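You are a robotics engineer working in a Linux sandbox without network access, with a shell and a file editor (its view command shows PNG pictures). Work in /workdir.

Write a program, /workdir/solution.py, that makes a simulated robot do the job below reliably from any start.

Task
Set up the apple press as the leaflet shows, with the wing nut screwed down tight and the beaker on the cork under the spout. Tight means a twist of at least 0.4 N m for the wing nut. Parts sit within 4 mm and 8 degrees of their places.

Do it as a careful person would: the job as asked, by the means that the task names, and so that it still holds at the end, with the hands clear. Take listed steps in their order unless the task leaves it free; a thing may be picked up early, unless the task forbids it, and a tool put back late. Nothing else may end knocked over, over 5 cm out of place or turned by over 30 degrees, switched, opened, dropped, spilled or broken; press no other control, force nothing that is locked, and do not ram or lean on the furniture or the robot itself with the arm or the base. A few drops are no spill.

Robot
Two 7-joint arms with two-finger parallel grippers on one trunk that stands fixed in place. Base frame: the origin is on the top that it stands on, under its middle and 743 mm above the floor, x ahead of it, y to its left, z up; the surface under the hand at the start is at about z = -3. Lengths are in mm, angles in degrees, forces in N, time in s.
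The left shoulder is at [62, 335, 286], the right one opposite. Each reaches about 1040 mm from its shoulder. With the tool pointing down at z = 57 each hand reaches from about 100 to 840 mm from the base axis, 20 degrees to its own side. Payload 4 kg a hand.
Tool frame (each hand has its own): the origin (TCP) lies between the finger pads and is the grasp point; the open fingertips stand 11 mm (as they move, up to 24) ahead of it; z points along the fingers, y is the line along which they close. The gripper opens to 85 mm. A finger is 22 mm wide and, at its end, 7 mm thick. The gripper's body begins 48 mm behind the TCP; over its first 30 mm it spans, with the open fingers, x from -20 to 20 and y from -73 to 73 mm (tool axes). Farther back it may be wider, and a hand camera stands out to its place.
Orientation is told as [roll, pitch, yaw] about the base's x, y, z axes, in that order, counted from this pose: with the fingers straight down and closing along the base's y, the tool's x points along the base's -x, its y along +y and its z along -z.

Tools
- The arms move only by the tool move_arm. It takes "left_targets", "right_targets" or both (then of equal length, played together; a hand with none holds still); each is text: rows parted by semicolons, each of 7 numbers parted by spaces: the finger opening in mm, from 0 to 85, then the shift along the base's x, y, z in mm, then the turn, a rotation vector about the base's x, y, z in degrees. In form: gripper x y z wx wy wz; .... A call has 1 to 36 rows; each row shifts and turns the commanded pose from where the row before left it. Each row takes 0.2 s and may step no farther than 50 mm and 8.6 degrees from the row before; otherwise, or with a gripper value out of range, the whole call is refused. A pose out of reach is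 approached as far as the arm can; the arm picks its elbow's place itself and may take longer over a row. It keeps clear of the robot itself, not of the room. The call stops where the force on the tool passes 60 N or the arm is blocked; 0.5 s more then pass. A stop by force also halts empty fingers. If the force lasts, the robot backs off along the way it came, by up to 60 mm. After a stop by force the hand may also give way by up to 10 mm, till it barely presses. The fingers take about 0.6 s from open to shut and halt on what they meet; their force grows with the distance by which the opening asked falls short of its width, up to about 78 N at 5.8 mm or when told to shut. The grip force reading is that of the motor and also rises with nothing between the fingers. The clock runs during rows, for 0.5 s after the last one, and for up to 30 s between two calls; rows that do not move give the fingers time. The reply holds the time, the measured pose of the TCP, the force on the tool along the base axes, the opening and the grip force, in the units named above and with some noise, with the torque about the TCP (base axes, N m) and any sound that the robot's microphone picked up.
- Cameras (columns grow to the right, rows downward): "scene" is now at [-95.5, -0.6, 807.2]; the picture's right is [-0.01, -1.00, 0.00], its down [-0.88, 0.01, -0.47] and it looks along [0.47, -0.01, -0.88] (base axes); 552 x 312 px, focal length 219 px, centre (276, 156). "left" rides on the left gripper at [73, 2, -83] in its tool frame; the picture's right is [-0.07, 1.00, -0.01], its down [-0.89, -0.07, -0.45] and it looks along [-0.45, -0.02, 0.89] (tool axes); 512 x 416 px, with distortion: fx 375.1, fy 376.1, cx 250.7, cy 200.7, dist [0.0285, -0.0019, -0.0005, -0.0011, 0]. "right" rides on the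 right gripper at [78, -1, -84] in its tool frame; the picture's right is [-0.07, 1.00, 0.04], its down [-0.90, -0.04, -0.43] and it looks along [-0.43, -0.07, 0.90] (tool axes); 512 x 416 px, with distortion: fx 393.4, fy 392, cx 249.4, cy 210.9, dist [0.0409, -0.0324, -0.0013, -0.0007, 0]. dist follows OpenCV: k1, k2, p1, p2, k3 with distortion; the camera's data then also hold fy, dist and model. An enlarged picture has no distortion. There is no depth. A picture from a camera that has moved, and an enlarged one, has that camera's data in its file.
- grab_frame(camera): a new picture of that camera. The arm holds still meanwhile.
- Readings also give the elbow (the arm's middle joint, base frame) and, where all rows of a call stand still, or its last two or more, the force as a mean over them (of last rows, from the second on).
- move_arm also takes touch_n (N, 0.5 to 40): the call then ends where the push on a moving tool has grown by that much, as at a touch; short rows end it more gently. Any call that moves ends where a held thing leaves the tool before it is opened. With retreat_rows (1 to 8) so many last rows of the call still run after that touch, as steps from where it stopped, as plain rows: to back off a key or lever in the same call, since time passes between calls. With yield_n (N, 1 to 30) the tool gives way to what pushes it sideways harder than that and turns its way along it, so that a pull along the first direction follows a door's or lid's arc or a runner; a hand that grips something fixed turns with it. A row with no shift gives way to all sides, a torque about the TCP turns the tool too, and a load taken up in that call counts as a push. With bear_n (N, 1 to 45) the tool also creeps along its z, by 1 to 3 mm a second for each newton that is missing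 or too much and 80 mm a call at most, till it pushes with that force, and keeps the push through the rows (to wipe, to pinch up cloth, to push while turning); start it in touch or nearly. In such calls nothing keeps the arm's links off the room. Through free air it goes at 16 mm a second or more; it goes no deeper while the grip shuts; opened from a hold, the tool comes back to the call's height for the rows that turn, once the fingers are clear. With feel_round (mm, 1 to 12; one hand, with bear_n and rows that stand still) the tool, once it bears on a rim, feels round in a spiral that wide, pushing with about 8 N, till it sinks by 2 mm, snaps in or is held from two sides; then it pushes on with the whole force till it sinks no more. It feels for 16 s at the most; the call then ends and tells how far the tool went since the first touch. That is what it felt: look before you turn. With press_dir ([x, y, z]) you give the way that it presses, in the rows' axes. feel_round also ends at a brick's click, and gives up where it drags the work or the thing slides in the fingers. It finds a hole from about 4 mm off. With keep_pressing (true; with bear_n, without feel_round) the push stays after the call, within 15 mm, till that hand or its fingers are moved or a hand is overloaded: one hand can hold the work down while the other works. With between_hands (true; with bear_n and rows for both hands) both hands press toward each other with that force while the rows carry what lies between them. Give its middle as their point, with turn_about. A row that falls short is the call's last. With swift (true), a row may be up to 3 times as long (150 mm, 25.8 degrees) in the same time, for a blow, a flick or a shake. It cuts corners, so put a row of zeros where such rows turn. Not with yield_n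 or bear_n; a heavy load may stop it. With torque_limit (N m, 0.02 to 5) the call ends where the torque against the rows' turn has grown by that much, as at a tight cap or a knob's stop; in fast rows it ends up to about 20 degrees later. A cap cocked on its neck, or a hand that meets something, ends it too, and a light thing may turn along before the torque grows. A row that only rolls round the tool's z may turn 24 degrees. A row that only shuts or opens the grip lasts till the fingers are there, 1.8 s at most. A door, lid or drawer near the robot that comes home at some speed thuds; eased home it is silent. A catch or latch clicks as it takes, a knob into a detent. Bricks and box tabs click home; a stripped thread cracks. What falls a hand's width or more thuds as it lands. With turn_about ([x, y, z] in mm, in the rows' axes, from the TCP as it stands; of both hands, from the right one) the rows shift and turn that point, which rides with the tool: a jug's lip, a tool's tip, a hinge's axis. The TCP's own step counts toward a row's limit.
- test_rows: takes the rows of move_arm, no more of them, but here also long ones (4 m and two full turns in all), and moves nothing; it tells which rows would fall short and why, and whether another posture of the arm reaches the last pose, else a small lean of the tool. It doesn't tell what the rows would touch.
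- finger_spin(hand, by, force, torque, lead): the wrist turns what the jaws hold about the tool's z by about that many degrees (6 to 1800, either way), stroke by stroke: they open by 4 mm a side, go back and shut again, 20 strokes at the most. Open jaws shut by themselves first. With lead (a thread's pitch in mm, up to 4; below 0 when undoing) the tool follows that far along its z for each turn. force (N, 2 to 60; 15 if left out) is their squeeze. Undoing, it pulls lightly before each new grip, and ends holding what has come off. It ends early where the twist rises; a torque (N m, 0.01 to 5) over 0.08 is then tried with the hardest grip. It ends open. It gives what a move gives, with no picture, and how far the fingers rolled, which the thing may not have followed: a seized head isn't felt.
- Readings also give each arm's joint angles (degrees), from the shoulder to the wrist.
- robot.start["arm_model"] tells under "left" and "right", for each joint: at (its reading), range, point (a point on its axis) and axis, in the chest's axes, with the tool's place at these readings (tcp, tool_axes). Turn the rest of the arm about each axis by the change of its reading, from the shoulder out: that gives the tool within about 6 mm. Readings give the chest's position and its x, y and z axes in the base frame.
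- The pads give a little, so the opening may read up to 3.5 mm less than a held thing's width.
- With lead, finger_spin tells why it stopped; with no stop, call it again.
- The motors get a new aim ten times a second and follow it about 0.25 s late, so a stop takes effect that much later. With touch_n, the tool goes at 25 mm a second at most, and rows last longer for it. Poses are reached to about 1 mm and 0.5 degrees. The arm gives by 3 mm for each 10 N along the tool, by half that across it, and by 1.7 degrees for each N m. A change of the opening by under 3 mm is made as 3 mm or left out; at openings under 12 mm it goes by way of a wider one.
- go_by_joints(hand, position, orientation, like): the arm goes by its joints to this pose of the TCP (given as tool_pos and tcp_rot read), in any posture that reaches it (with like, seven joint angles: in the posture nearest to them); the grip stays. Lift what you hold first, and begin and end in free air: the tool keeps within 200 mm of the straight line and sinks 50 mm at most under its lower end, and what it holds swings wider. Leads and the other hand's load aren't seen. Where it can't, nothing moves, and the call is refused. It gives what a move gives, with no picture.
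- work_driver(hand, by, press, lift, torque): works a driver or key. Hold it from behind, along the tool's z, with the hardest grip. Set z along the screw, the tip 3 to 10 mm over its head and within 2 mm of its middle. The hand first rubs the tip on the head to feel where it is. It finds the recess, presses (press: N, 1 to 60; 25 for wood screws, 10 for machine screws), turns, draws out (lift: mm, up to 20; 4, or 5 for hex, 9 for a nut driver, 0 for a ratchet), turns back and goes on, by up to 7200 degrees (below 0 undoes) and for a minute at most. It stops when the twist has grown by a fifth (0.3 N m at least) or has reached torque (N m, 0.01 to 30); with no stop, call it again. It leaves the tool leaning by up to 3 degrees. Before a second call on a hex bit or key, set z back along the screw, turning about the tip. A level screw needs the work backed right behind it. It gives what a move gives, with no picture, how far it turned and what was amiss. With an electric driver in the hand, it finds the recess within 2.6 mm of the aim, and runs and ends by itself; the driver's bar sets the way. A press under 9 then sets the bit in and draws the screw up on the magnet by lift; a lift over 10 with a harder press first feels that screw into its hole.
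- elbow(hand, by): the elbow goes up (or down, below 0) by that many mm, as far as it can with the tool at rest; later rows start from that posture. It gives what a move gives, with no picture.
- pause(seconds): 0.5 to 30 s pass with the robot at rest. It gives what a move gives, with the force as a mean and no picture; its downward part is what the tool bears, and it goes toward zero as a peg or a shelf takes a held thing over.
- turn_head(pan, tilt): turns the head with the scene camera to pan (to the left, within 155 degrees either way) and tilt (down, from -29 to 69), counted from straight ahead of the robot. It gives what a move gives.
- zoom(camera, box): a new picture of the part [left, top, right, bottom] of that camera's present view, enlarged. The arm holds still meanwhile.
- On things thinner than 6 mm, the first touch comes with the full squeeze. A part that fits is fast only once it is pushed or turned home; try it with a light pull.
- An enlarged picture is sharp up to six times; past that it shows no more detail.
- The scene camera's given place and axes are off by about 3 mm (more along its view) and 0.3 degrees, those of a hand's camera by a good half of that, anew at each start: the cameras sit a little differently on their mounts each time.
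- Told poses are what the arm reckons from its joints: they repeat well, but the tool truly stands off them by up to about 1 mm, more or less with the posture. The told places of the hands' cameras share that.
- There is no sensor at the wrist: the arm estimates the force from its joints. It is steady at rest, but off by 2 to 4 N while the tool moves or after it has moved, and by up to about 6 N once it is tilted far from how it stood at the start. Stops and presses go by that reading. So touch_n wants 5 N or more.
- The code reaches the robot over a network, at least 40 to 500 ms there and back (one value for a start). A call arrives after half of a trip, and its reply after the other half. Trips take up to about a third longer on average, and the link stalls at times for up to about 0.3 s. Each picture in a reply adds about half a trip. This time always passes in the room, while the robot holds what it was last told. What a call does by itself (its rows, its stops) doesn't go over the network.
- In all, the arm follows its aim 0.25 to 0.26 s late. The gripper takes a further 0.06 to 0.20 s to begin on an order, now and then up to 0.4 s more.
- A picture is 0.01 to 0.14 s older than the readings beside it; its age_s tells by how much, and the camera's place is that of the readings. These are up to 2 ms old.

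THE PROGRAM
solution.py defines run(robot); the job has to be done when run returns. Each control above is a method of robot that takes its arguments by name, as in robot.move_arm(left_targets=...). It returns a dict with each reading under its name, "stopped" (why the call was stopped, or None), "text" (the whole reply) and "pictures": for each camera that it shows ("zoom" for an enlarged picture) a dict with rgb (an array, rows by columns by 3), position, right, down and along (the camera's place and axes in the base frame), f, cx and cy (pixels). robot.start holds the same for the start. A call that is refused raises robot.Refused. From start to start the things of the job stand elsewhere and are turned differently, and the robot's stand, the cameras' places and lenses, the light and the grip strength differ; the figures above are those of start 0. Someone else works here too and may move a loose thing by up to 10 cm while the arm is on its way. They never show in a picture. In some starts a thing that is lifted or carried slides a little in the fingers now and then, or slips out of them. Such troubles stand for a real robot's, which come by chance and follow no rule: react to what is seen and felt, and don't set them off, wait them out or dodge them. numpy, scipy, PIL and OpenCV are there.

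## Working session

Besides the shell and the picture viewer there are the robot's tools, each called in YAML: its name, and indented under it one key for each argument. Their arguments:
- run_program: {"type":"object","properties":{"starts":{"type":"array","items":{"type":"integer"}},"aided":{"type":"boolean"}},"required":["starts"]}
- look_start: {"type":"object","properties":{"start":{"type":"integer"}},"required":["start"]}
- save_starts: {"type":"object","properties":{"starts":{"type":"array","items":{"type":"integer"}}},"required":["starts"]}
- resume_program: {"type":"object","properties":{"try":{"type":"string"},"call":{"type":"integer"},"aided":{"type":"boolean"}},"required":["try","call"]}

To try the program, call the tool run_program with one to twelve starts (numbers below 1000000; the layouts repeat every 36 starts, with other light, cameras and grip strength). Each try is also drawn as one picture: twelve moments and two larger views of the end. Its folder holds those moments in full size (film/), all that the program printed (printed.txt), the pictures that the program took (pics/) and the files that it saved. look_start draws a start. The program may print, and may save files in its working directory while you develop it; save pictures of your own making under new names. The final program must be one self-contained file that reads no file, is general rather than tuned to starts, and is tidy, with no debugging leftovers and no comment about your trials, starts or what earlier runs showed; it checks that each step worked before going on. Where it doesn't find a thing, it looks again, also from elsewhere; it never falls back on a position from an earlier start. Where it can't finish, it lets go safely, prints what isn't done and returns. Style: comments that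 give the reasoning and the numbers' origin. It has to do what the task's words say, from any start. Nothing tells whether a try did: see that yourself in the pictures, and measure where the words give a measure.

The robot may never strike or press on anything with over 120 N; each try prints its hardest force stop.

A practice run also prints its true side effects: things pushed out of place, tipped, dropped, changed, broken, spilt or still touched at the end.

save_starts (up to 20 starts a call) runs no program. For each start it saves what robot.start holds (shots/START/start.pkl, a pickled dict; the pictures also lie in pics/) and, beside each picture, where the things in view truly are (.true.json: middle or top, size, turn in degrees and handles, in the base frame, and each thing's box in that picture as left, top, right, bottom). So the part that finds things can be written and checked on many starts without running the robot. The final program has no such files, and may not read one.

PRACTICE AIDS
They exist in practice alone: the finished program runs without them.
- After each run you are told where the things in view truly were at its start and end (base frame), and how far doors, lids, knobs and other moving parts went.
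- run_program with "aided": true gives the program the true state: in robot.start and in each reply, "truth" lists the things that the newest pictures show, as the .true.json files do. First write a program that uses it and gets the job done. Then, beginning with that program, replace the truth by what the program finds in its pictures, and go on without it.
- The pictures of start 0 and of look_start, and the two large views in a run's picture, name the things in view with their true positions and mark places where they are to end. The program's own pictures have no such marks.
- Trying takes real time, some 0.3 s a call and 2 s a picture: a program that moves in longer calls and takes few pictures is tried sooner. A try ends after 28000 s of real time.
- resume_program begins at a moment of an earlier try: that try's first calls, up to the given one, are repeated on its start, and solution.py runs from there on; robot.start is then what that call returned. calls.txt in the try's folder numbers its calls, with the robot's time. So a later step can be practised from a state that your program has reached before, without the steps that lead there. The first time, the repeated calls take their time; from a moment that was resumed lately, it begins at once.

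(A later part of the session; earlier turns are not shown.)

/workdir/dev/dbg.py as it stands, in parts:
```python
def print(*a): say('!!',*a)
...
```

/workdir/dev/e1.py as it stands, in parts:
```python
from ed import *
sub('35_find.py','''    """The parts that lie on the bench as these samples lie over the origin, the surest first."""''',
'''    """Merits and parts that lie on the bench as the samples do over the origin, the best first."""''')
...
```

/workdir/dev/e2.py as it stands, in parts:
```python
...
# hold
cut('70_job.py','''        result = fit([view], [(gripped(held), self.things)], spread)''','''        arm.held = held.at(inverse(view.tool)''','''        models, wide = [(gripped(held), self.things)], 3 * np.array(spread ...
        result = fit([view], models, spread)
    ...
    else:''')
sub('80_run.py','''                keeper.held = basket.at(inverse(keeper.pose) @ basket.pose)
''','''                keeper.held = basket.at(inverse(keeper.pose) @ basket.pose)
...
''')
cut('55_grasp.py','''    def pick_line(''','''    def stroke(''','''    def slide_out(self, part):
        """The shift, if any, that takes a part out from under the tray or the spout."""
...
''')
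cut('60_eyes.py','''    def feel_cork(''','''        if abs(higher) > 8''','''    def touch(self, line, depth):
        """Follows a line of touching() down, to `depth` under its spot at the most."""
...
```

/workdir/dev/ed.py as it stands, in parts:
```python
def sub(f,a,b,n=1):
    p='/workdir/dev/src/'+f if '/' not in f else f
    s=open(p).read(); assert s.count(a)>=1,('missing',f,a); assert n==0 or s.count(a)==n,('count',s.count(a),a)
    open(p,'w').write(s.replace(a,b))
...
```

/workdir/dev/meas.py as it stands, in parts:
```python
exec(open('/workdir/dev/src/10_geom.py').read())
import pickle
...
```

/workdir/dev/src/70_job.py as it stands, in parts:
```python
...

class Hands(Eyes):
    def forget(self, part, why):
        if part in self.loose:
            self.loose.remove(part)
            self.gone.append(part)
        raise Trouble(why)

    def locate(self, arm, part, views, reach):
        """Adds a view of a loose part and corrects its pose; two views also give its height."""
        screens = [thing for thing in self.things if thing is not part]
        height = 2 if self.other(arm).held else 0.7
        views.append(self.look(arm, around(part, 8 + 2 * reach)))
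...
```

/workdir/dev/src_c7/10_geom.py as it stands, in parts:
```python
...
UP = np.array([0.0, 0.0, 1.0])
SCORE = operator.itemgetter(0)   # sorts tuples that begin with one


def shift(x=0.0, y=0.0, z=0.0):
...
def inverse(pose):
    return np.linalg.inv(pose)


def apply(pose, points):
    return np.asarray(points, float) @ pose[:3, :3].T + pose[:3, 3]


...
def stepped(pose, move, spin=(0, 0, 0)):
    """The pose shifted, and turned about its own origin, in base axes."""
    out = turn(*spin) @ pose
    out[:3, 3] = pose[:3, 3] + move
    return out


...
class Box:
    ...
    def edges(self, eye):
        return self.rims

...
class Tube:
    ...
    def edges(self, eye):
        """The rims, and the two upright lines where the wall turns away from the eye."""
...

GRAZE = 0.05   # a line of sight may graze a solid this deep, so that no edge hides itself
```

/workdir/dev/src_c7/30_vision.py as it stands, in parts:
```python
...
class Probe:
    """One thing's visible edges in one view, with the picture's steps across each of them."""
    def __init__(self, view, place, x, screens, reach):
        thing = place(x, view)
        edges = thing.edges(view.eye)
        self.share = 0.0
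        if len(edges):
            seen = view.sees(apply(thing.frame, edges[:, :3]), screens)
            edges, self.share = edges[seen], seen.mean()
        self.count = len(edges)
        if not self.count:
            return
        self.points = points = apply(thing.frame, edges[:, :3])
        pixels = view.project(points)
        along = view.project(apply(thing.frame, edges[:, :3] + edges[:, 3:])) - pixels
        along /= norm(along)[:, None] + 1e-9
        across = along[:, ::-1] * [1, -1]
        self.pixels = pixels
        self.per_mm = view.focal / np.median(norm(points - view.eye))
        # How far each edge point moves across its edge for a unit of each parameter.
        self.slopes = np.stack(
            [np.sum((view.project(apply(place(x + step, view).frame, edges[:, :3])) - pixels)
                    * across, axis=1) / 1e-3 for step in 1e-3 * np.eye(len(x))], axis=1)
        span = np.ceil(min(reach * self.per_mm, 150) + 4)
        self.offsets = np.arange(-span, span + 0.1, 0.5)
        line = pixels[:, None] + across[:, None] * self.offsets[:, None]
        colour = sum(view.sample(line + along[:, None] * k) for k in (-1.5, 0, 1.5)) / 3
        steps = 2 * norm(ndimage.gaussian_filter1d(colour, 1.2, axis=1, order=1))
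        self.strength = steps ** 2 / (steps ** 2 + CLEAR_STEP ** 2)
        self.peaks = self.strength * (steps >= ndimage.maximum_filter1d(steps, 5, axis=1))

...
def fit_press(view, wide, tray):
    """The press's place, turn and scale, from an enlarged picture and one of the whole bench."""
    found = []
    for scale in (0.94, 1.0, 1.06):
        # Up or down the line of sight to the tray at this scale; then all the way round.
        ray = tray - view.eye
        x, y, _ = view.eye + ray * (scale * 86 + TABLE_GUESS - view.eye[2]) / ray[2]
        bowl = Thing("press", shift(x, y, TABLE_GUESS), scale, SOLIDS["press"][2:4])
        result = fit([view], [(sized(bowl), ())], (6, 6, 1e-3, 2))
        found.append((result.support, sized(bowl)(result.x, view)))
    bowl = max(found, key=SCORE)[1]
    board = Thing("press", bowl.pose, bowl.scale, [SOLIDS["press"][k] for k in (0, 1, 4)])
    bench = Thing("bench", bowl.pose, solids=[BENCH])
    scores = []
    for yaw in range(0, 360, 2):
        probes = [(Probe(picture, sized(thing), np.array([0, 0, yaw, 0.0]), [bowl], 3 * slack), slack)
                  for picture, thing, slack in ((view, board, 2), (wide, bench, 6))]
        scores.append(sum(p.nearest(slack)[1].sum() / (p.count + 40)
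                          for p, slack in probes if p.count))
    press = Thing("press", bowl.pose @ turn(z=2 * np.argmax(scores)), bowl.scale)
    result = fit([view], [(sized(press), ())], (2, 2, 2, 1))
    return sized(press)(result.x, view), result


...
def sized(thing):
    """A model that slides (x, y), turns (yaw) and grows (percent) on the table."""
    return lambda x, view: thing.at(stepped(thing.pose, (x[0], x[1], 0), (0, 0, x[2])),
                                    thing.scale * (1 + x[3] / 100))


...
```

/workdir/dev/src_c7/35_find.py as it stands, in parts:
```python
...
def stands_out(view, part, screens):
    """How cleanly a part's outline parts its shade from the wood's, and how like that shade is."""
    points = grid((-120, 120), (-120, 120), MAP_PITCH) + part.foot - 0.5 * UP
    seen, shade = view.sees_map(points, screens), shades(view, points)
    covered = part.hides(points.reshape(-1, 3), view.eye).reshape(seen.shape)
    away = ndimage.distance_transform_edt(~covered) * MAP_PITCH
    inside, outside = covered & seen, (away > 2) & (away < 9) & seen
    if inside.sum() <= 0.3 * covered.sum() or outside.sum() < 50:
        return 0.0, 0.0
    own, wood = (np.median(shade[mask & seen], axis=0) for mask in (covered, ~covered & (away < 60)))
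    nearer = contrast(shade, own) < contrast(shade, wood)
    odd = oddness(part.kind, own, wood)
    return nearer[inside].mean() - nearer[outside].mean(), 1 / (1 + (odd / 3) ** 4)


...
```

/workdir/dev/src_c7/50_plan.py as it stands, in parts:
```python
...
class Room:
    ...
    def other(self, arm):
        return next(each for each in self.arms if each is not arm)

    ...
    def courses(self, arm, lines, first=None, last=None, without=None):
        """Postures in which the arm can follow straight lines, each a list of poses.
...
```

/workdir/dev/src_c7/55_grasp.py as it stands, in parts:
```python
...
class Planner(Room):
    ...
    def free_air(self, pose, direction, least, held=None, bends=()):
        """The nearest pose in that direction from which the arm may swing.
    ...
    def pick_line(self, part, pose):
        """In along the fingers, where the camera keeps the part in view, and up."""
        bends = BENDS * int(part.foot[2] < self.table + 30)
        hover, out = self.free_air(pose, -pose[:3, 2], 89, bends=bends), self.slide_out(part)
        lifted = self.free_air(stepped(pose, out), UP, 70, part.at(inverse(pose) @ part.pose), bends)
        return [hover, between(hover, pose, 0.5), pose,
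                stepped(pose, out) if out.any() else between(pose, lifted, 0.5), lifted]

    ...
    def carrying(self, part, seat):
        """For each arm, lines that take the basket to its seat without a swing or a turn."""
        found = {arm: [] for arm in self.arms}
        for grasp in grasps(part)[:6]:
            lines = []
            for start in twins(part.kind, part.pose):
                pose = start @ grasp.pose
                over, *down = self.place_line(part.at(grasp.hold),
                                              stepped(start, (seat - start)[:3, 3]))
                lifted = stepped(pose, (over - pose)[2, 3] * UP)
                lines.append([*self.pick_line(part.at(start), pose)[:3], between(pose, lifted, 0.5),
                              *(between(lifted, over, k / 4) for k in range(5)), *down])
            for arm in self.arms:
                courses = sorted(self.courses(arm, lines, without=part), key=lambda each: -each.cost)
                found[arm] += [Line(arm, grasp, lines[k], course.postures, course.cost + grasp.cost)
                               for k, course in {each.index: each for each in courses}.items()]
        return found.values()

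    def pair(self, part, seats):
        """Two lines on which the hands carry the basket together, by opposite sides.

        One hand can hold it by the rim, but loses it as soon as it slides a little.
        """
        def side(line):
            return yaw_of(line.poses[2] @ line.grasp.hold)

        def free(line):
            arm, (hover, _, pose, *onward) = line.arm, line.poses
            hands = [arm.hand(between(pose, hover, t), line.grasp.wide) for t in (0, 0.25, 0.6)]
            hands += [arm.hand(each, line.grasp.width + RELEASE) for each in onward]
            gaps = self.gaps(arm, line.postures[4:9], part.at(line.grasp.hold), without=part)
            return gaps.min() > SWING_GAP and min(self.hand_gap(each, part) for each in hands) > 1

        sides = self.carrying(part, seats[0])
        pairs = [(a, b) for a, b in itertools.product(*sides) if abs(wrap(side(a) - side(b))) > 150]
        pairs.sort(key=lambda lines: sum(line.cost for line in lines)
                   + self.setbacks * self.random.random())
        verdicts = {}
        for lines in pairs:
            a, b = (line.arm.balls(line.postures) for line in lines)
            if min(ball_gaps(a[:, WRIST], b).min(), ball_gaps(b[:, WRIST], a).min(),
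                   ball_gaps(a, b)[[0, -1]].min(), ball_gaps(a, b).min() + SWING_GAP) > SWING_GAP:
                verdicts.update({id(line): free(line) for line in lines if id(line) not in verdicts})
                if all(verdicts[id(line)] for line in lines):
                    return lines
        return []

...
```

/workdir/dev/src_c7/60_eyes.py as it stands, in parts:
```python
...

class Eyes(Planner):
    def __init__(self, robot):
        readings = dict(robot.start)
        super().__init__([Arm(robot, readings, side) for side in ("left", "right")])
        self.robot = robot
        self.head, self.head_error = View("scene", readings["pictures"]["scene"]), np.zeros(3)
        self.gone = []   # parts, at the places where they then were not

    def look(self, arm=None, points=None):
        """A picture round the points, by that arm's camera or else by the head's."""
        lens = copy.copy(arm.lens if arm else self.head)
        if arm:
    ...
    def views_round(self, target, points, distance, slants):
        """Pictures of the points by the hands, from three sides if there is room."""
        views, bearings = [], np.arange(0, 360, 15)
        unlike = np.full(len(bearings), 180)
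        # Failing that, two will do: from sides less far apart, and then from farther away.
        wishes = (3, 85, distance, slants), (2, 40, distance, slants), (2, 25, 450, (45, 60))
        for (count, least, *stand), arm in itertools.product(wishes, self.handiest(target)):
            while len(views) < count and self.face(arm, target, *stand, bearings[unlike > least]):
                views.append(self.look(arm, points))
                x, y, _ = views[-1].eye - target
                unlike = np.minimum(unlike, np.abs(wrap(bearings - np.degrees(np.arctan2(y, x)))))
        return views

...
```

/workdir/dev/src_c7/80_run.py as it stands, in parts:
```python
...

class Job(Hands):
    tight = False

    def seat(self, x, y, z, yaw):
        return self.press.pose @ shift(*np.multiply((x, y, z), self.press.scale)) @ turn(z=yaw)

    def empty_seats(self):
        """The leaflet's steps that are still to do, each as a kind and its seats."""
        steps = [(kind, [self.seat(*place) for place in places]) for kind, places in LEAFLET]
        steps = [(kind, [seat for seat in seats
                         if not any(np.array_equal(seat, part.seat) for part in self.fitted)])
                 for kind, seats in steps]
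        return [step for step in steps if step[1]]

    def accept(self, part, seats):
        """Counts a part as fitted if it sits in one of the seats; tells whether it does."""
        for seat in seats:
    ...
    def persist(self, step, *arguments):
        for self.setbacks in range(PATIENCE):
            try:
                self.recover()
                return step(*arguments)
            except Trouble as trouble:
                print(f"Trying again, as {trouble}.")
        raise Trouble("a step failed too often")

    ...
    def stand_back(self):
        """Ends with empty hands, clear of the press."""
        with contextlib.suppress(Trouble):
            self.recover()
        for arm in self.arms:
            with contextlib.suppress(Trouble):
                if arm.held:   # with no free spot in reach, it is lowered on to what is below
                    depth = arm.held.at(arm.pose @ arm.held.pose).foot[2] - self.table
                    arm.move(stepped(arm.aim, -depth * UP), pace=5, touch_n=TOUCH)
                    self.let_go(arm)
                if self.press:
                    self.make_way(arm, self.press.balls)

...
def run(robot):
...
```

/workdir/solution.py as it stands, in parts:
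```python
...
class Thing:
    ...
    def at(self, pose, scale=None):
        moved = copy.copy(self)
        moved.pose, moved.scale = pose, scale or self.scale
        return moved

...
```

```bash
cd /workdir/dev; cat src/50_plan.py src/37_fallen.py
```

```text
# --------------------------------------------------------------------------------------
# Planning: which postures keep clear of everything, and the way from one to the next.
# --------------------------------------------------------------------------------------

FAR = 80.0          # gaps wider than this are all equally good
SWING_GAP = 25.0    # go_by_joints may miss a posture by some degrees, the elbow by about this
LINK_GAP = 12.0     # rows are followed more closely
CLUTTER = 55.0      # with SWING_GAP, swings pass over any part, even one that has been moved
LINKS = len(LINK_BALLS)
WALLS = Thing("walls", np.eye(4), solids=SURROUNDINGS)
# Till the leaflet has been found, the arms keep out of all the space where it can stand.
BACK_STRIP = Thing("leaflet", np.eye(4), solids=[Box((-675, 200, 0), (715, 500, 290))])


def ball_gaps(a, b):
    """The smallest gap from each ball of a (..., n, 4) to the balls b (m, 4) or (..., m, 4)."""
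    if b.ndim == 2:
        apart = cdist(a[..., :3].reshape(-1, 3), b[:, :3]) - b[:, 3]
        return apart.min(axis=1).reshape(a.shape[:-1]) - a[..., 3]
    a, b = a[..., :, None, :], b[..., None, :, :]
    return (norm(a[..., :3] - b[..., :3]) - a[..., 3] - b[..., 3]).min(axis=-1)


class NoWay(Trouble):
    """No free way was found; the arms are in free air."""


Course = collections.namedtuple("Course", "index postures cost")


class Room:
    """What is known of the table and the things on it."""

    def __init__(self, arms):
        self.arms, self.random = arms, np.random.default_rng(0)
        self.press = self.leaflet = None
        self.loose = []      # parts that lie about
        self.fitted = []     # parts that are in their places
        self.setbacks = 0    # at the present step; each one makes the next plan more random
        self.feet = [Thing("foot", shift(*arm.chain.foot), solids=[FOOT_PLATE]) for arm in arms]

    @property
    def table(self):
        return self.press.pose[2, 3] if self.press else TABLE_GUESS

    @property
    def things(self):
        if not self.press:
            return [TRUNK]
        return [TRUNK, *self.feet, self.press, WALLS.at(self.press.pose),
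                self.leaflet or BACK_STRIP.at(self.press.pose), *self.loose, *self.fitted]

    def other(self, arm):
        return next(each for each in self.arms if each is not arm)

    @property
    def posts(self):
        return np.vstack([MAST, *(arm.post for arm in self.arms)])

    def room_gaps(self, balls, without=None):
        centres, radii = balls[..., :3], balls[..., 3]
        gaps = np.minimum(FAR, centres[..., 2] - radii - self.table - CLUTTER)
        for thing in self.things:
            near = norm(centres - thing.centre) < thing.radius + radii + FAR
            if thing is not without and near.any():
                gaps[near] = np.minimum(gaps[near], thing.distance(centres[near]) - radii[near])
        return gaps

    def gaps(self, arm, postures, held=None, both=False, without=None):
        """The gap round each of the arm's balls; with `both`, to the other arm as it stands."""
        balls = arm.balls(postures, held)
        other = self.other(arm)
        robot = np.vstack([MAST, other.post, other.body[:None if both else 0]])
        gaps = np.minimum(self.room_gaps(balls, without), ball_gaps(balls, robot))
        gaps[:, FOREARM:] = np.minimum(gaps[:, FOREARM:], ball_gaps(balls[:, FOREARM:], arm.post))
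        gaps[:, LINKS:] = np.minimum(gaps[:, LINKS:],
                                     ball_gaps(balls[:, LINKS:], balls[:, :FOREARM - 1]))
        # The nearer to the shoulder, the less a ball strays, and the less of a gap it needs.
        # A shoulder may even stand within BACK_STRIP, and must be free to turn there.
        gaps[:, :SHOULDER if self.leaflet else SHOULDER + 2] = FAR
        gaps[:, SHOULDER:SHOULDER + 7] += np.linspace(40, 0, 7)
        return np.minimum(gaps, FAR)

    def hand_gap(self, hand, without=None):
        """The gap round a gripper or a part, by its true shape."""
        gaps = [hand.gap_to(thing) for thing in self.things if thing is not without]
        posts = self.posts
        return min(*gaps, (hand.distance(posts[:, :3]) - posts[:, 3]).min() - LINK_GAP)

    def cramped(self, arm):
        """Whether the arm stands so near the shelf that its elbow cannot point straight up."""
        return self.room_gaps(arm.balls(np.zeros(7))[0, SHOULDER + 4:FOREARM]).min() < SWING_GAP

    def reach(self, arm, poses, margin):
        """A random elbow-up posture for each pose, and which of them exist.

        The wrist keeps to one of its two folds, so that no swing has to tip the hand over, and
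        the arm to one turn about the vertical, so that none has to go round the back.
        """
        to = poses[:, :3, 3] - arm.chain.foot
        seeds = self.random.normal([0, 15, 0, 90, 0, 70, 0], [10, 30, 50, 20, 30, 20, 0],
                                   (len(poses), 7))
        # The first joint turns the arm toward the pose, and the third one turns it back.
        seeds[:, 0] += np.degrees(np.arctan2(to[:, 1], to[:, 0])) * arm.chain.axes[0, 2] + seeds[:, 2]
        seeds[:, 6] = self.random.uniform(-170, 170, len(poses))
        postures, good = arm.chain.solve(seeds, poses, margin=margin)
        # The shoulder can be turned over without a change of shape: take the nearer reading.
        over = postures * [1, -1, 1, 1, 1, 1, 1]
        over[:, [0, 2]] = wrap(over[:, [0, 2]] + 180)
        nearer = ((norm(over - arm.posture) < norm(postures - arm.posture))
                  & (np.abs(over[:, :3]).max(axis=1) < 160))
        if self.cramped(arm):   # the way to the other reading leads over the top
            nearer = over[:, 1] * arm.posture[1] > 0
            good &= ~nearer | (np.abs(over[:, :3]).max(axis=1) < 170)
        postures[nearer] = over[nearer]
        return postures, good & (postures[:, 5] > 0) & (np.abs(postures[:, 0] - postures[:, 2]) < 190)

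    def strain(self, arm, postures, gaps):
        """The cost of postures near a joint's end, stretched, elbow out, or close to something."""
        ends = np.minimum(postures - arm.chain.ends[0], arm.chain.ends[1] - postures)
        return (np.square(np.maximum(0, 1 - ends / 20)).sum(axis=1) * 3
                + np.square(np.maximum(0, 1 - np.abs(postures[:, [3, 5]]) / 35)).sum(axis=1) * 3
                + np.square(np.sin(np.radians(postures[:, 1:3])).prod(axis=1)) * 4
                + np.square(1 - gaps[:, :LINKS].min(axis=1) / FAR) * 2)

    def courses(self, arm, lines, first=None, last=None, without=None):
        """Postures in which the arm can follow straight lines, each a list of poses.

        The lines begin and end in free air, holding `first` and `last`.
        """
        if not lines:
            return []
        index = np.repeat(np.arange(len(lines)), 8 + 60 // len(lines))
        lines = np.array(lines)[index]
        postures, good = self.reach(arm, lines[:, 1], 5)
        trails, cost = np.zeros((len(index), 0, 7)), np.zeros(len(index))
        for k in range(lines.shape[1]):
            index, lines, trails, cost = index[good], lines[good], trails[good], cost[good]
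            if not len(index):
                return []
            postures, good = arm.chain.solve(postures[good], lines[:, k], rounds=15)
            end = k in (0, lines.shape[1] - 1)
            gaps = self.gaps(arm, postures, (last if k else first) if end else None,
                             without=without if k else None)
            good &= gaps.min(axis=1) > SWING_GAP if end else gaps[:, WRIST].min(axis=1) > LINK_GAP
            if k:
                good &= np.abs(postures - trails[:, -1]).max(axis=1) < 50
            good &= postures[:, 5] > 5
            trails = np.hstack([trails, postures[:, None]])
            cost = np.maximum(cost, self.strain(arm, postures, gaps))
        return [Course(*each) for each in zip(index[good], trails[good], cost[good])]

    def stations(self, arm, count=120):
        """Random free postures, high above the table, with the tool leaning as it does now."""
        found = []
        for _ in range(8):
            poses = []
            for bearing, yaw, reach, z in self.random.uniform((-2.4, -180, 180, 250),
                                                              (2.4, 180, 600, 540), (250, 4)):
                poses.append(turn(z=yaw) @ (arm.pose if arm.held else DOWN))
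                poses[-1][:3, 3] = (arm.chain.foot
                                    + [reach * np.cos(bearing), reach * np.sin(bearing), z])
            postures, good = self.reach(arm, np.array(poses), 8)
            good &= self.gaps(arm, postures, arm.held, True).min(axis=1) > 1.5 * SWING_GAP
            found += list(postures[good])
            if len(found) > count:
                break
        return np.reshape(found[:count], (-1, 7))

    def can_swing(self, arm, a, b):
        line = np.linspace(a, b, int(np.abs(b - a).max() / 2.5) + 3)
        if arm.held:
            # Parts stay about as level as they are at both ends, above all the full basket.
            up = arm.chain.forward(line)[0][:, 2, :3]
            to_first, to_last = np.degrees(np.arccos(np.clip(up[[0, -1]] @ up.T, -1, 1)))
            if (to_first + to_last - to_last[0]).max() > (35 if arm.held.kind == "basket" else 65):
                return False
        gaps = self.gaps(arm, line, arm.held, True)
        return (gaps >= np.minimum(SWING_GAP, np.minimum(gaps[0], gaps[-1]) - 3)).all()

    def route(self, arm, goal):
        """Postures that lead to the goal, by way of as few stations as it takes."""
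        if self.can_swing(arm, arm.posture, goal):
            return [goal]
        nodes = np.vstack([arm.posture, goal, self.stations(arm),
                           *(self.above(arm, end) for end in (arm.posture, goal))])
        lengths = cdist(nodes, nodes) ** 2 + 90 ** 2   # short swings are more often free
        free = set()
        for _ in range(600):
            before = dijkstra(lengths, indices=0, return_predecessors=True)[1]
            way = [1]
            while way[0] > 0:
                way.insert(0, before[way[0]])
            if way[0] < 0:
                break
            for a, b in zip(way, way[1:]):
                if (a, b) not in free and not self.can_swing(arm, nodes[a], nodes[b]):
                    lengths[a, b] = lengths[b, a] = 0
                    break
                free.add((a, b))
            else:
                for k in range(len(way) - 2, 0, -1):
                    if self.can_swing(arm, nodes[way[k - 1]], nodes[way[k + 1]]):
                        del way[k]
                return list(nodes[way[1:]])
        raise NoWay(f"no free way for the {arm.side} arm")

    def above(self, arm, posture):
        """Free postures a little above this one, which lead out of a narrow place."""
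        pose = arm.chain.forward(posture)[0][0]
        poses = [stepped(pose, self.random.uniform((-80, -80, 40), (80, 80, 260)))
                 for _ in range(12)]
        postures = arm.chain.solve([posture] * len(poses), poses, margin=6)[0]
        return postures[self.gaps(arm, postures, arm.held, True).min(axis=1) > SWING_GAP]

    def travel(self, arm, goal):
        for station in self.route(arm, goal) if norm(goal - arm.posture) > 0.1 else ():
            # Short swings stay within the bounds that go_by_joints sets for the tool's path.
            for posture in hops(arm.chain, arm.posture, station):
                arm.swing(posture)

    def make_way(self, arm, wanted, gap=80):
        """Takes an arm clear of the space (balls) that is wanted, and to its own side if it can."""
        def merit(posture):
            balls = arm.balls(posture)[0, FOREARM - 6:]
            inward = (balls[:, 1] * np.sign(arm.chain.foot[1])).min()
            return min(ball_gaps(balls, wanted).min(), 2 * gap) + 0.5 * min(inward - 230, 0)

        if merit(arm.posture) < gap:
            postures = sorted([arm.posture, *self.stations(arm)],
                              key=lambda each: 0.2 * norm(each - arm.posture) - merit(each))
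            near = (each for each in postures
                    if merit(each) > min(gap, merit(postures[0]) - 20)
                    and self.can_swing(arm, arm.posture, each))
            self.travel(arm, next(near, postures[0]))

    def approach(self, line):
        """Brings an arm to the beginning of its line, with the other arm out of the way."""
        other, wanted = self.other(line.arm), line.arm.balls(line.postures).reshape(-1, 4)
        for _ in range(3):
            with contextlib.suppress(NoWay):
                self.make_way(other, wanted)
                if ball_gaps(other.body[SHOULDER + 2:], wanted).min() > LINK_GAP:
                    return self.travel(line.arm, line.postures[0])
            # The arms may stand in each other's way: this one goes back first.
            self.make_way(line.arm, other.body)
        raise NoWay("the arms cannot pass each other")

    def try_approach(self, line):
        try:
            self.approach(line)
        except NoWay:
            return False
        return True


def hops(chain, a, b):
    """Splits a swing till the tool keeps near the straight line and hardly sinks."""
    path = chain.forward(np.linspace(a, b, 13))[0][:, :3, 3]
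    stray = norm(path - np.linspace(path[0], path[-1], 13)).max()
    if stray < 150 and path[:, 2].min() > min(path[0, 2], path[-1, 2]) - 30:
        return [b]
    return hops(chain, a, (a + b) / 2) + hops(chain, (a + b) / 2, b)


# --------------------------------------------------------------------------------------
# A part that has fallen may lie any way up, and on or against other things. Pictures
# from several sides tell how.
# --------------------------------------------------------------------------------------


def centred(part, pose, centre):
    """The part turned as in this pose, with its middle at that point."""
    return part.at(shift(*(centre - part.at(pose).centre)) @ pose)


def at_rest(part, table):
    """A part that is seen about on the table, or about on one of its faces, is exactly so."""
    up, pose = part.pose[2, :3], part.pose
    for face in faces(part):
        for twin in twins(part.kind, face) if part.has_heading else [face]:
            if up @ twin[2, :3] > np.cos(np.radians(3)):
                pose = part.pose @ turn(*np.degrees(np.cross(twin[2, :3], up)))
    part = centred(part, pose, part.centre)
    high = part.foot[2] - table
    return part.at(stepped(part.pose, -high * UP)) if high < 3 else part


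def unexplained(view, things):
    """The view without the edges of these things, so that they cannot pass for a part's."""
    rest = copy.copy(view)
    rest.ignored = np.zeros(view.size[::-1], np.uint8)
    for thing in things:
        edges = thing.edges(view.eye)
        edges = edges[view.sees(apply(thing.frame, edges[:, :3]), things)]
        if len(edges) and thing.kind in SOLIDS:
            ends = apply(thing.frame, edges[:, None, :3] + edges[:, None, 3:] * [[-3], [3]])
            width = int(3 * view.focal / np.median(norm(ends - view.eye))) + 1
            cv2.polylines(rest.ignored, np.int32(view.project(ends).round()), False, 1, width)
    return rest


def edge_field(view, per_mm):
    """Which way the picture's edges run, as doubled angles, smeared over 2 mm to each side."""
    down, right = np.gradient(cv2.GaussianBlur(view.image, (0, 0), 0.4 * per_mm), axis=(0, 1))
    steps = -np.sum((right + 1j * down) ** 2, axis=-1) * per_mm ** 2
    field = steps / (np.abs(steps) + (2 * CLEAR_STEP) ** 2) * (view.ignored == 0)
    return cv2.GaussianBlur(np.float32(np.dstack([field.real, field.imag])), (0, 0), 2 * per_mm)


class Scrutiny:
    """The search for one part in a few pictures, among the things that are known."""

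    def __init__(self, views, part, press, things):
        self.views, self.part, self.things, self.table = views, part, things, press.pose[2, 3]
        self.rests = [unexplained(view, things) for view in views]
        bench = bench_map(press, 15).reshape(-1, 3)
        seen = [bench[view.sees(bench, things)] for view in views]
        self.woods = [np.median(shades(view, (points if len(points) else bench)[None])[0], axis=0)
                      for view, points in zip(views, seen)]

    def plausible(self, centres):
        """The centres round which the part's colour shows wherever they are in sight."""
        votes = np.zeros(len(centres))
        for view, wood in zip(self.views, self.woods):
            like = np.float32(oddness(self.part.kind, shade_of(view.image), wood) < 2.7)
            size = int(24 * view.focal / norm(centres.mean(axis=0) - view.eye))
            seen = view.sees(centres, self.things)
            columns, rows = view.project(centres[seen]).astype(int).T
            votes[seen] += np.where(cv2.blur(like, (size, size))[rows, columns] > 0.4, 1, -3)
        return centres[votes >= 2]

    def match(self, attitudes, centres, fields):
        """For each attitude, its best score at any of the centres, and the part at that one."""
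        middle = centres.mean(axis=0)
        things = [centred(self.part, pose, middle) for pose in attitudes]
        scores = np.zeros((len(things), len(centres)))
        for view, field in zip(self.views, fields):
            seen = view.sees(centres, self.things)
            at = np.float32(view.project(centres))[:, None]
            size = np.float32(norm(middle - view.eye) / norm(centres - view.eye))[:, None, None]
            for score, thing in zip(scores, things):
                edges = thing.edges(view.eye)
                edges = edges[np.linspace(0, len(edges) - 1, 40).astype(int)]
                pixels = view.project(apply(thing.frame, edges[:, :3]))
                ahead = view.project(apply(thing.frame, edges[:, :3] + edges[:, 3:]))
                angles = 2 * np.arctan2(*(ahead - pixels).T[::-1])
                found = cv2.remap(field, at + size * np.float32(pixels - view.project(middle)),
                                  None, cv2.INTER_NEAREST).reshape(len(at), -1)
                score += seen * (found @ np.float32(np.c_[np.cos(angles), np.sin(angles)]).ravel())
        return [(score.max(), centred(thing, thing.pose, centres[score.argmax()]))
                for score, thing in zip(scores, things)]

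    def likely(self, centres, fields):
        """Tries the part in many attitudes, then near the best; returns ten that differ."""
        random = np.random.default_rng(0)
        attitudes = [turn(z=yaw) @ face for face in faces(self.part) for yaw in range(0, 360, 6)]
        attitudes += [turn(*spin) for spin in Rotation.random(700, 0).as_rotvec(degrees=True)]
        for _ in range(2):
            best = []
            for _, thing in sorted(self.match(attitudes, centres, fields), key=SCORE)[:-300:-1]:
                if len(best) < 10 and all(apart(thing, other) > 7 for other in best):
                    best.append(thing)
            attitudes = [turn(*random.normal(0, spread, 3)) @ thing.pose
                         for thing in best for spread in np.linspace(0, 20, 50)]
        return best

    def refined(self, thing, *reaches):
        """How many of the pictures' edges the part explains near this pose, and how it lies."""
        for reach in reaches:
            model = floating(thing)
            result = fit(self.rests, [(model, self.things)], reach * np.array([1, 1, 1, 2, 2, 2]))
            thing = model(result.x, None)
        sunk = -min(thing.foot[2] - self.table, *(thing.gap_to(other) for other in self.things))
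        count = sum(probe.count for probe in result.probes) * (sunk < 6)
        return (result.support - 0.4) * count * self.likeness(thing), thing, result

    def likeness(self, thing):
        """How much the colour within the thing's outline is the part's, from 0 to 1."""
        points = np.random.default_rng(0).choice(thing.points, (600, 3)).mean(axis=1)
        points = points[np.argsort(thing.distance(points))[:150]]
        odd = np.concatenate([oddness(thing.kind, shades(view, points[None])[0], wood)
                              [view.sees(points, self.things)]
                              for view, wood in zip(self.views, self.woods)])
        return 1 / (1 + (np.median(odd) / 2.6) ** 6) if len(odd) else 0.0

    def recognise(self, centres, guesses):
        """How sure it is (0 to 1) that the part is at a guess or near a centre, and its pose."""
        centres, tries = self.plausible(centres), [self.part.at(pose) for pose in guesses]
        if len(centres):
            middle = centres.mean(axis=0)
            fields = [edge_field(rest, rest.focal / norm(middle - rest.eye)) for rest in self.rests]
            cells = np.round((centres - middle) / 80)   # a part looks the same all over a cell
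            for cell in np.unique(cells, axis=0):
                tries += self.likely(centres[(cells == cell).all(axis=1)], fields)
        found = sorted((self.refined(thing, 3, 1.5) for thing in tries), key=SCORE)[-4:]
        # The coarse search hardly tells a part's ends and sides apart, so all of them are tried.
        found += [self.refined(centred(thing, thing.pose @ turn(x=roll), thing.centre), 3, 2, 1)
                  for _, thing, _ in found for roll in (0, 90, 180, 270)]
        explained, thing, result = max(found, key=SCORE, default=(0, None, None))
        if explained <= 0:
            return 0.0, None
        # By chance alone, 0.3 of any edge finds support.
        in_sight = sum(probe.share for probe in result.probes) / len(self.views)
        return (result.support - 0.3) / 0.7 * np.sqrt(in_sight) * self.likeness(thing), thing
```

```bash
cd /workdir/dev; cat > src/00_doc.py <<'E'
"""Sets up the apple press as its leaflet shows.

The order is: drain board, basket, two half-moons, two layers of two blocks, pressure plate,
wing nut (screwed down tight), and last the beaker, which goes on the cork under the spout.

The cameras give no depth, so everything is measured by laying models of the kit over the
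pictures. The press comes first: it gives the kit's size, the table's height and each part's
seat. Then each part is measured again just before the fingers close, in the fingers, and
after they have let go. Anything amiss raises Trouble; the hands then get clear, look for the
part anew and make another plan.

The file reads from the bottom up: run() and Job are the steps, Hands the handling of one part,
Eyes the looking, Planner and Room the choice of grasps and ways, and Arm the robot's calls.
"""

E
python3 - <<'E'
from ed import *
sub('30_vision.py','''    scores = []
    for yaw in range(0, 360, 2):
        probes = [(Probe(picture, sized(thing), np.array([0, 0, yaw, 0.0]), [bowl], 3 * slack), slack)
''','''    scores = []
    for yaw in range(0, 360, 2):
        turned = np.array([0, 0, yaw, 0.0])
        probes = [(Probe(picture, sized(thing), turned, [bowl], 3 * slack), slack)
''')
sub('35_find.py','''    own, wood = (np.median(shade[mask & seen], axis=0) for mask in (covered, ~covered & (away < 60)))
''','''    own, wood = (np.median(shade[mask], axis=0) for mask in (inside, seen & ~covered & (away < 60)))
''')
sub('50_plan.py','''        to = poses[:, :3, 3] - arm.chain.foot
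''','''        x, y, _ = (poses[:, :3, 3] - arm.chain.foot).T
''')
sub('50_plan.py','np.arctan2(to[:, 1], to[:, 0])','np.arctan2(y, x)')
sub('50_plan.py','''        return postures, good & (postures[:, 5] > 0) & (np.abs(postures[:, 0] - postures[:, 2]) < 190)
''','''        good &= (postures[:, 5] > 0) & (np.abs(postures[:, 0] - postures[:, 2]) < 190)
        return postures, good
''')
sub('55_grasp.py','''        lifted = self.free_air(stepped(pose, out), UP, 70, part.at(inverse(pose) @ part.pose), bends)
''','''        held = part.at(inverse(pose) @ part.pose)
        lifted = self.free_air(stepped(pose, out), UP, 70, held, bends)
''')
sub('55_grasp.py','''                courses = sorted(self.courses(arm, lines, without=part), key=lambda each: -each.cost)
''','''                courses = self.courses(arm, lines, without=part)
                courses.sort(key=lambda each: -each.cost)   # the last for each line is kept
''')
sub('55_grasp.py','''                verdicts.update({id(line): free(line) for line in lines if id(line) not in verdicts})
''','''                verdicts.update((id(line), free(line)) for line in lines if id(line) not in verdicts)
''')
sub('55_grasp.py','verdicts','is_free',0)
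sub('30_vision.py','''        self.points = points = apply(thing.frame, edges[:, :3])
''','''        points = apply(thing.frame, edges[:, :3])
''')
sub('30_vision.py','''        self.pixels = pixels
''','')
sub('10_geom.py','''

GRAZE = 0.05   # a line of sight may graze a solid this deep, so that no edge hides itself
''','')
sub('10_geom.py','''SCORE = operator.itemgetter(0)   # sorts tuples that begin with one
''','''SCORE = operator.itemgetter(0)   # sorts tuples that begin with one
GRAZE = 0.05   # a line of sight may graze a solid this deep, so that no edge hides itself
''')
sub('80_run.py','''class Job(Hands):
    tight = False
''','''class Job(Hands):
    """The leaflet's steps, each tried again till it is seen to be done."""

    def __init__(self, robot):
        super().__init__(robot)
        self.tight = False
        # A refused call, or a picture too blank to be fitted, is a setback like any other.
        self.mishaps = Trouble, robot.Refused, ValueError, IndexError, cv2.error
''')
sub('80_run.py','''            except Trouble as trouble:
                print(f"Trying''','''            except self.mishaps as trouble:
                print(f"Trying''')
sub('80_run.py','contextlib.suppress(Trouble)','contextlib.suppress(*self.mishaps)',2)
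sub('70_job.py','''class Hands(Eyes):
''','''class Hands(Eyes):
    """Handles one part at a time, and looks at it before and after each step."""

''')
sub('60_eyes.py','''class Eyes(Planner):
''','''class Eyes(Planner):
    """Takes the pictures, and keeps what is known of the room up to date."""

''')
E
grep -n "probe\.points\|p\.points\|p\.pixels\|probe\.pixels" src/*.py; ./build.sh; awk 'length>100{print FILENAME": "FNR}' ../solution.py; python3 -m pyflakes ../solution.py 2>&1 | head; python3 -m pycodestyle --max-line-length=100 ../solution.py 2>&1 | head; tail -c 200 src/10_geom.py; grep -n -B3 -A3 "^# ----" ../solution.py | grep -c "^"; ./build.sh aid.py spy.py dbg.py; cat fin.py
```

```text
python3.13: No module named pyflakes
python3.13: No module named pycodestyle
ax(axis=0), 0)
        leave = np.minimum(spans[:, 1].min(axis=0), 1)
        bore = within(self.inner and self.inner + GRAZE)
        return (enter < leave) & ((enter < bore[0]) | (leave > bore[1]))
127
# true end errors in aided runs
from lib import *
def errors(L):
    P=[p for p in L['pics'] if p['truth']][-1]; press=mk(P['press']); s=press.scale
    T=[t for t in P['truth'] if t['name'] in KIND]
    nut=[t for t in T if t['name']=='wing nut']; pose=press.pose.copy()
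    if nut and norm(np.array(nut[0]['centre'][:2])-pose[:2,3])<5: pose[:2,3]=nut[0]['centre'][:2]
    d=[t for t in T if t['name']=='drain board']
    if d: pose[2,3]=d[0]['foot_top_z'][0]-82*s
    out=[]
    for t in T:
        k=KIND[t['name']]; c=apply(inverse(pose),t['centre'])
        seats=[Thing(k,shift(*np.multiply((x,y,220 if k=='wing nut' else z),s))@turn(z=a),s) for kk,pl in LEAFLET if kk==k for x,y,z,a in pl]
        se=min(seats,key=lambda q:norm(q.centre-c)); e=c-se.centre; yaw=wrap(t['yaw']-yaw_of(pose)-yaw_of(se.pose),180) if k in('block','half-moon') else 0
        bad=norm(e)>3 or abs(yaw)>4 or t['tilt']>3
        out.append('%s%.1f'%(k[:2],norm(e))+('!%s y%.0f t%d'%(e.round(1),yaw,t['tilt']) if bad else ''))
    return 'axis%s '%(press.pose-pose)[:3,3].round(1)+' '.join(out)
if __name__=='__main__':
  for d in sorted(glob.glob('/workdir/runs/%s_*'%sys.argv[1])): print(d.split('_')[1],errors(pickle.load(open(d+'/log.pkl','rb')))[:230])
```

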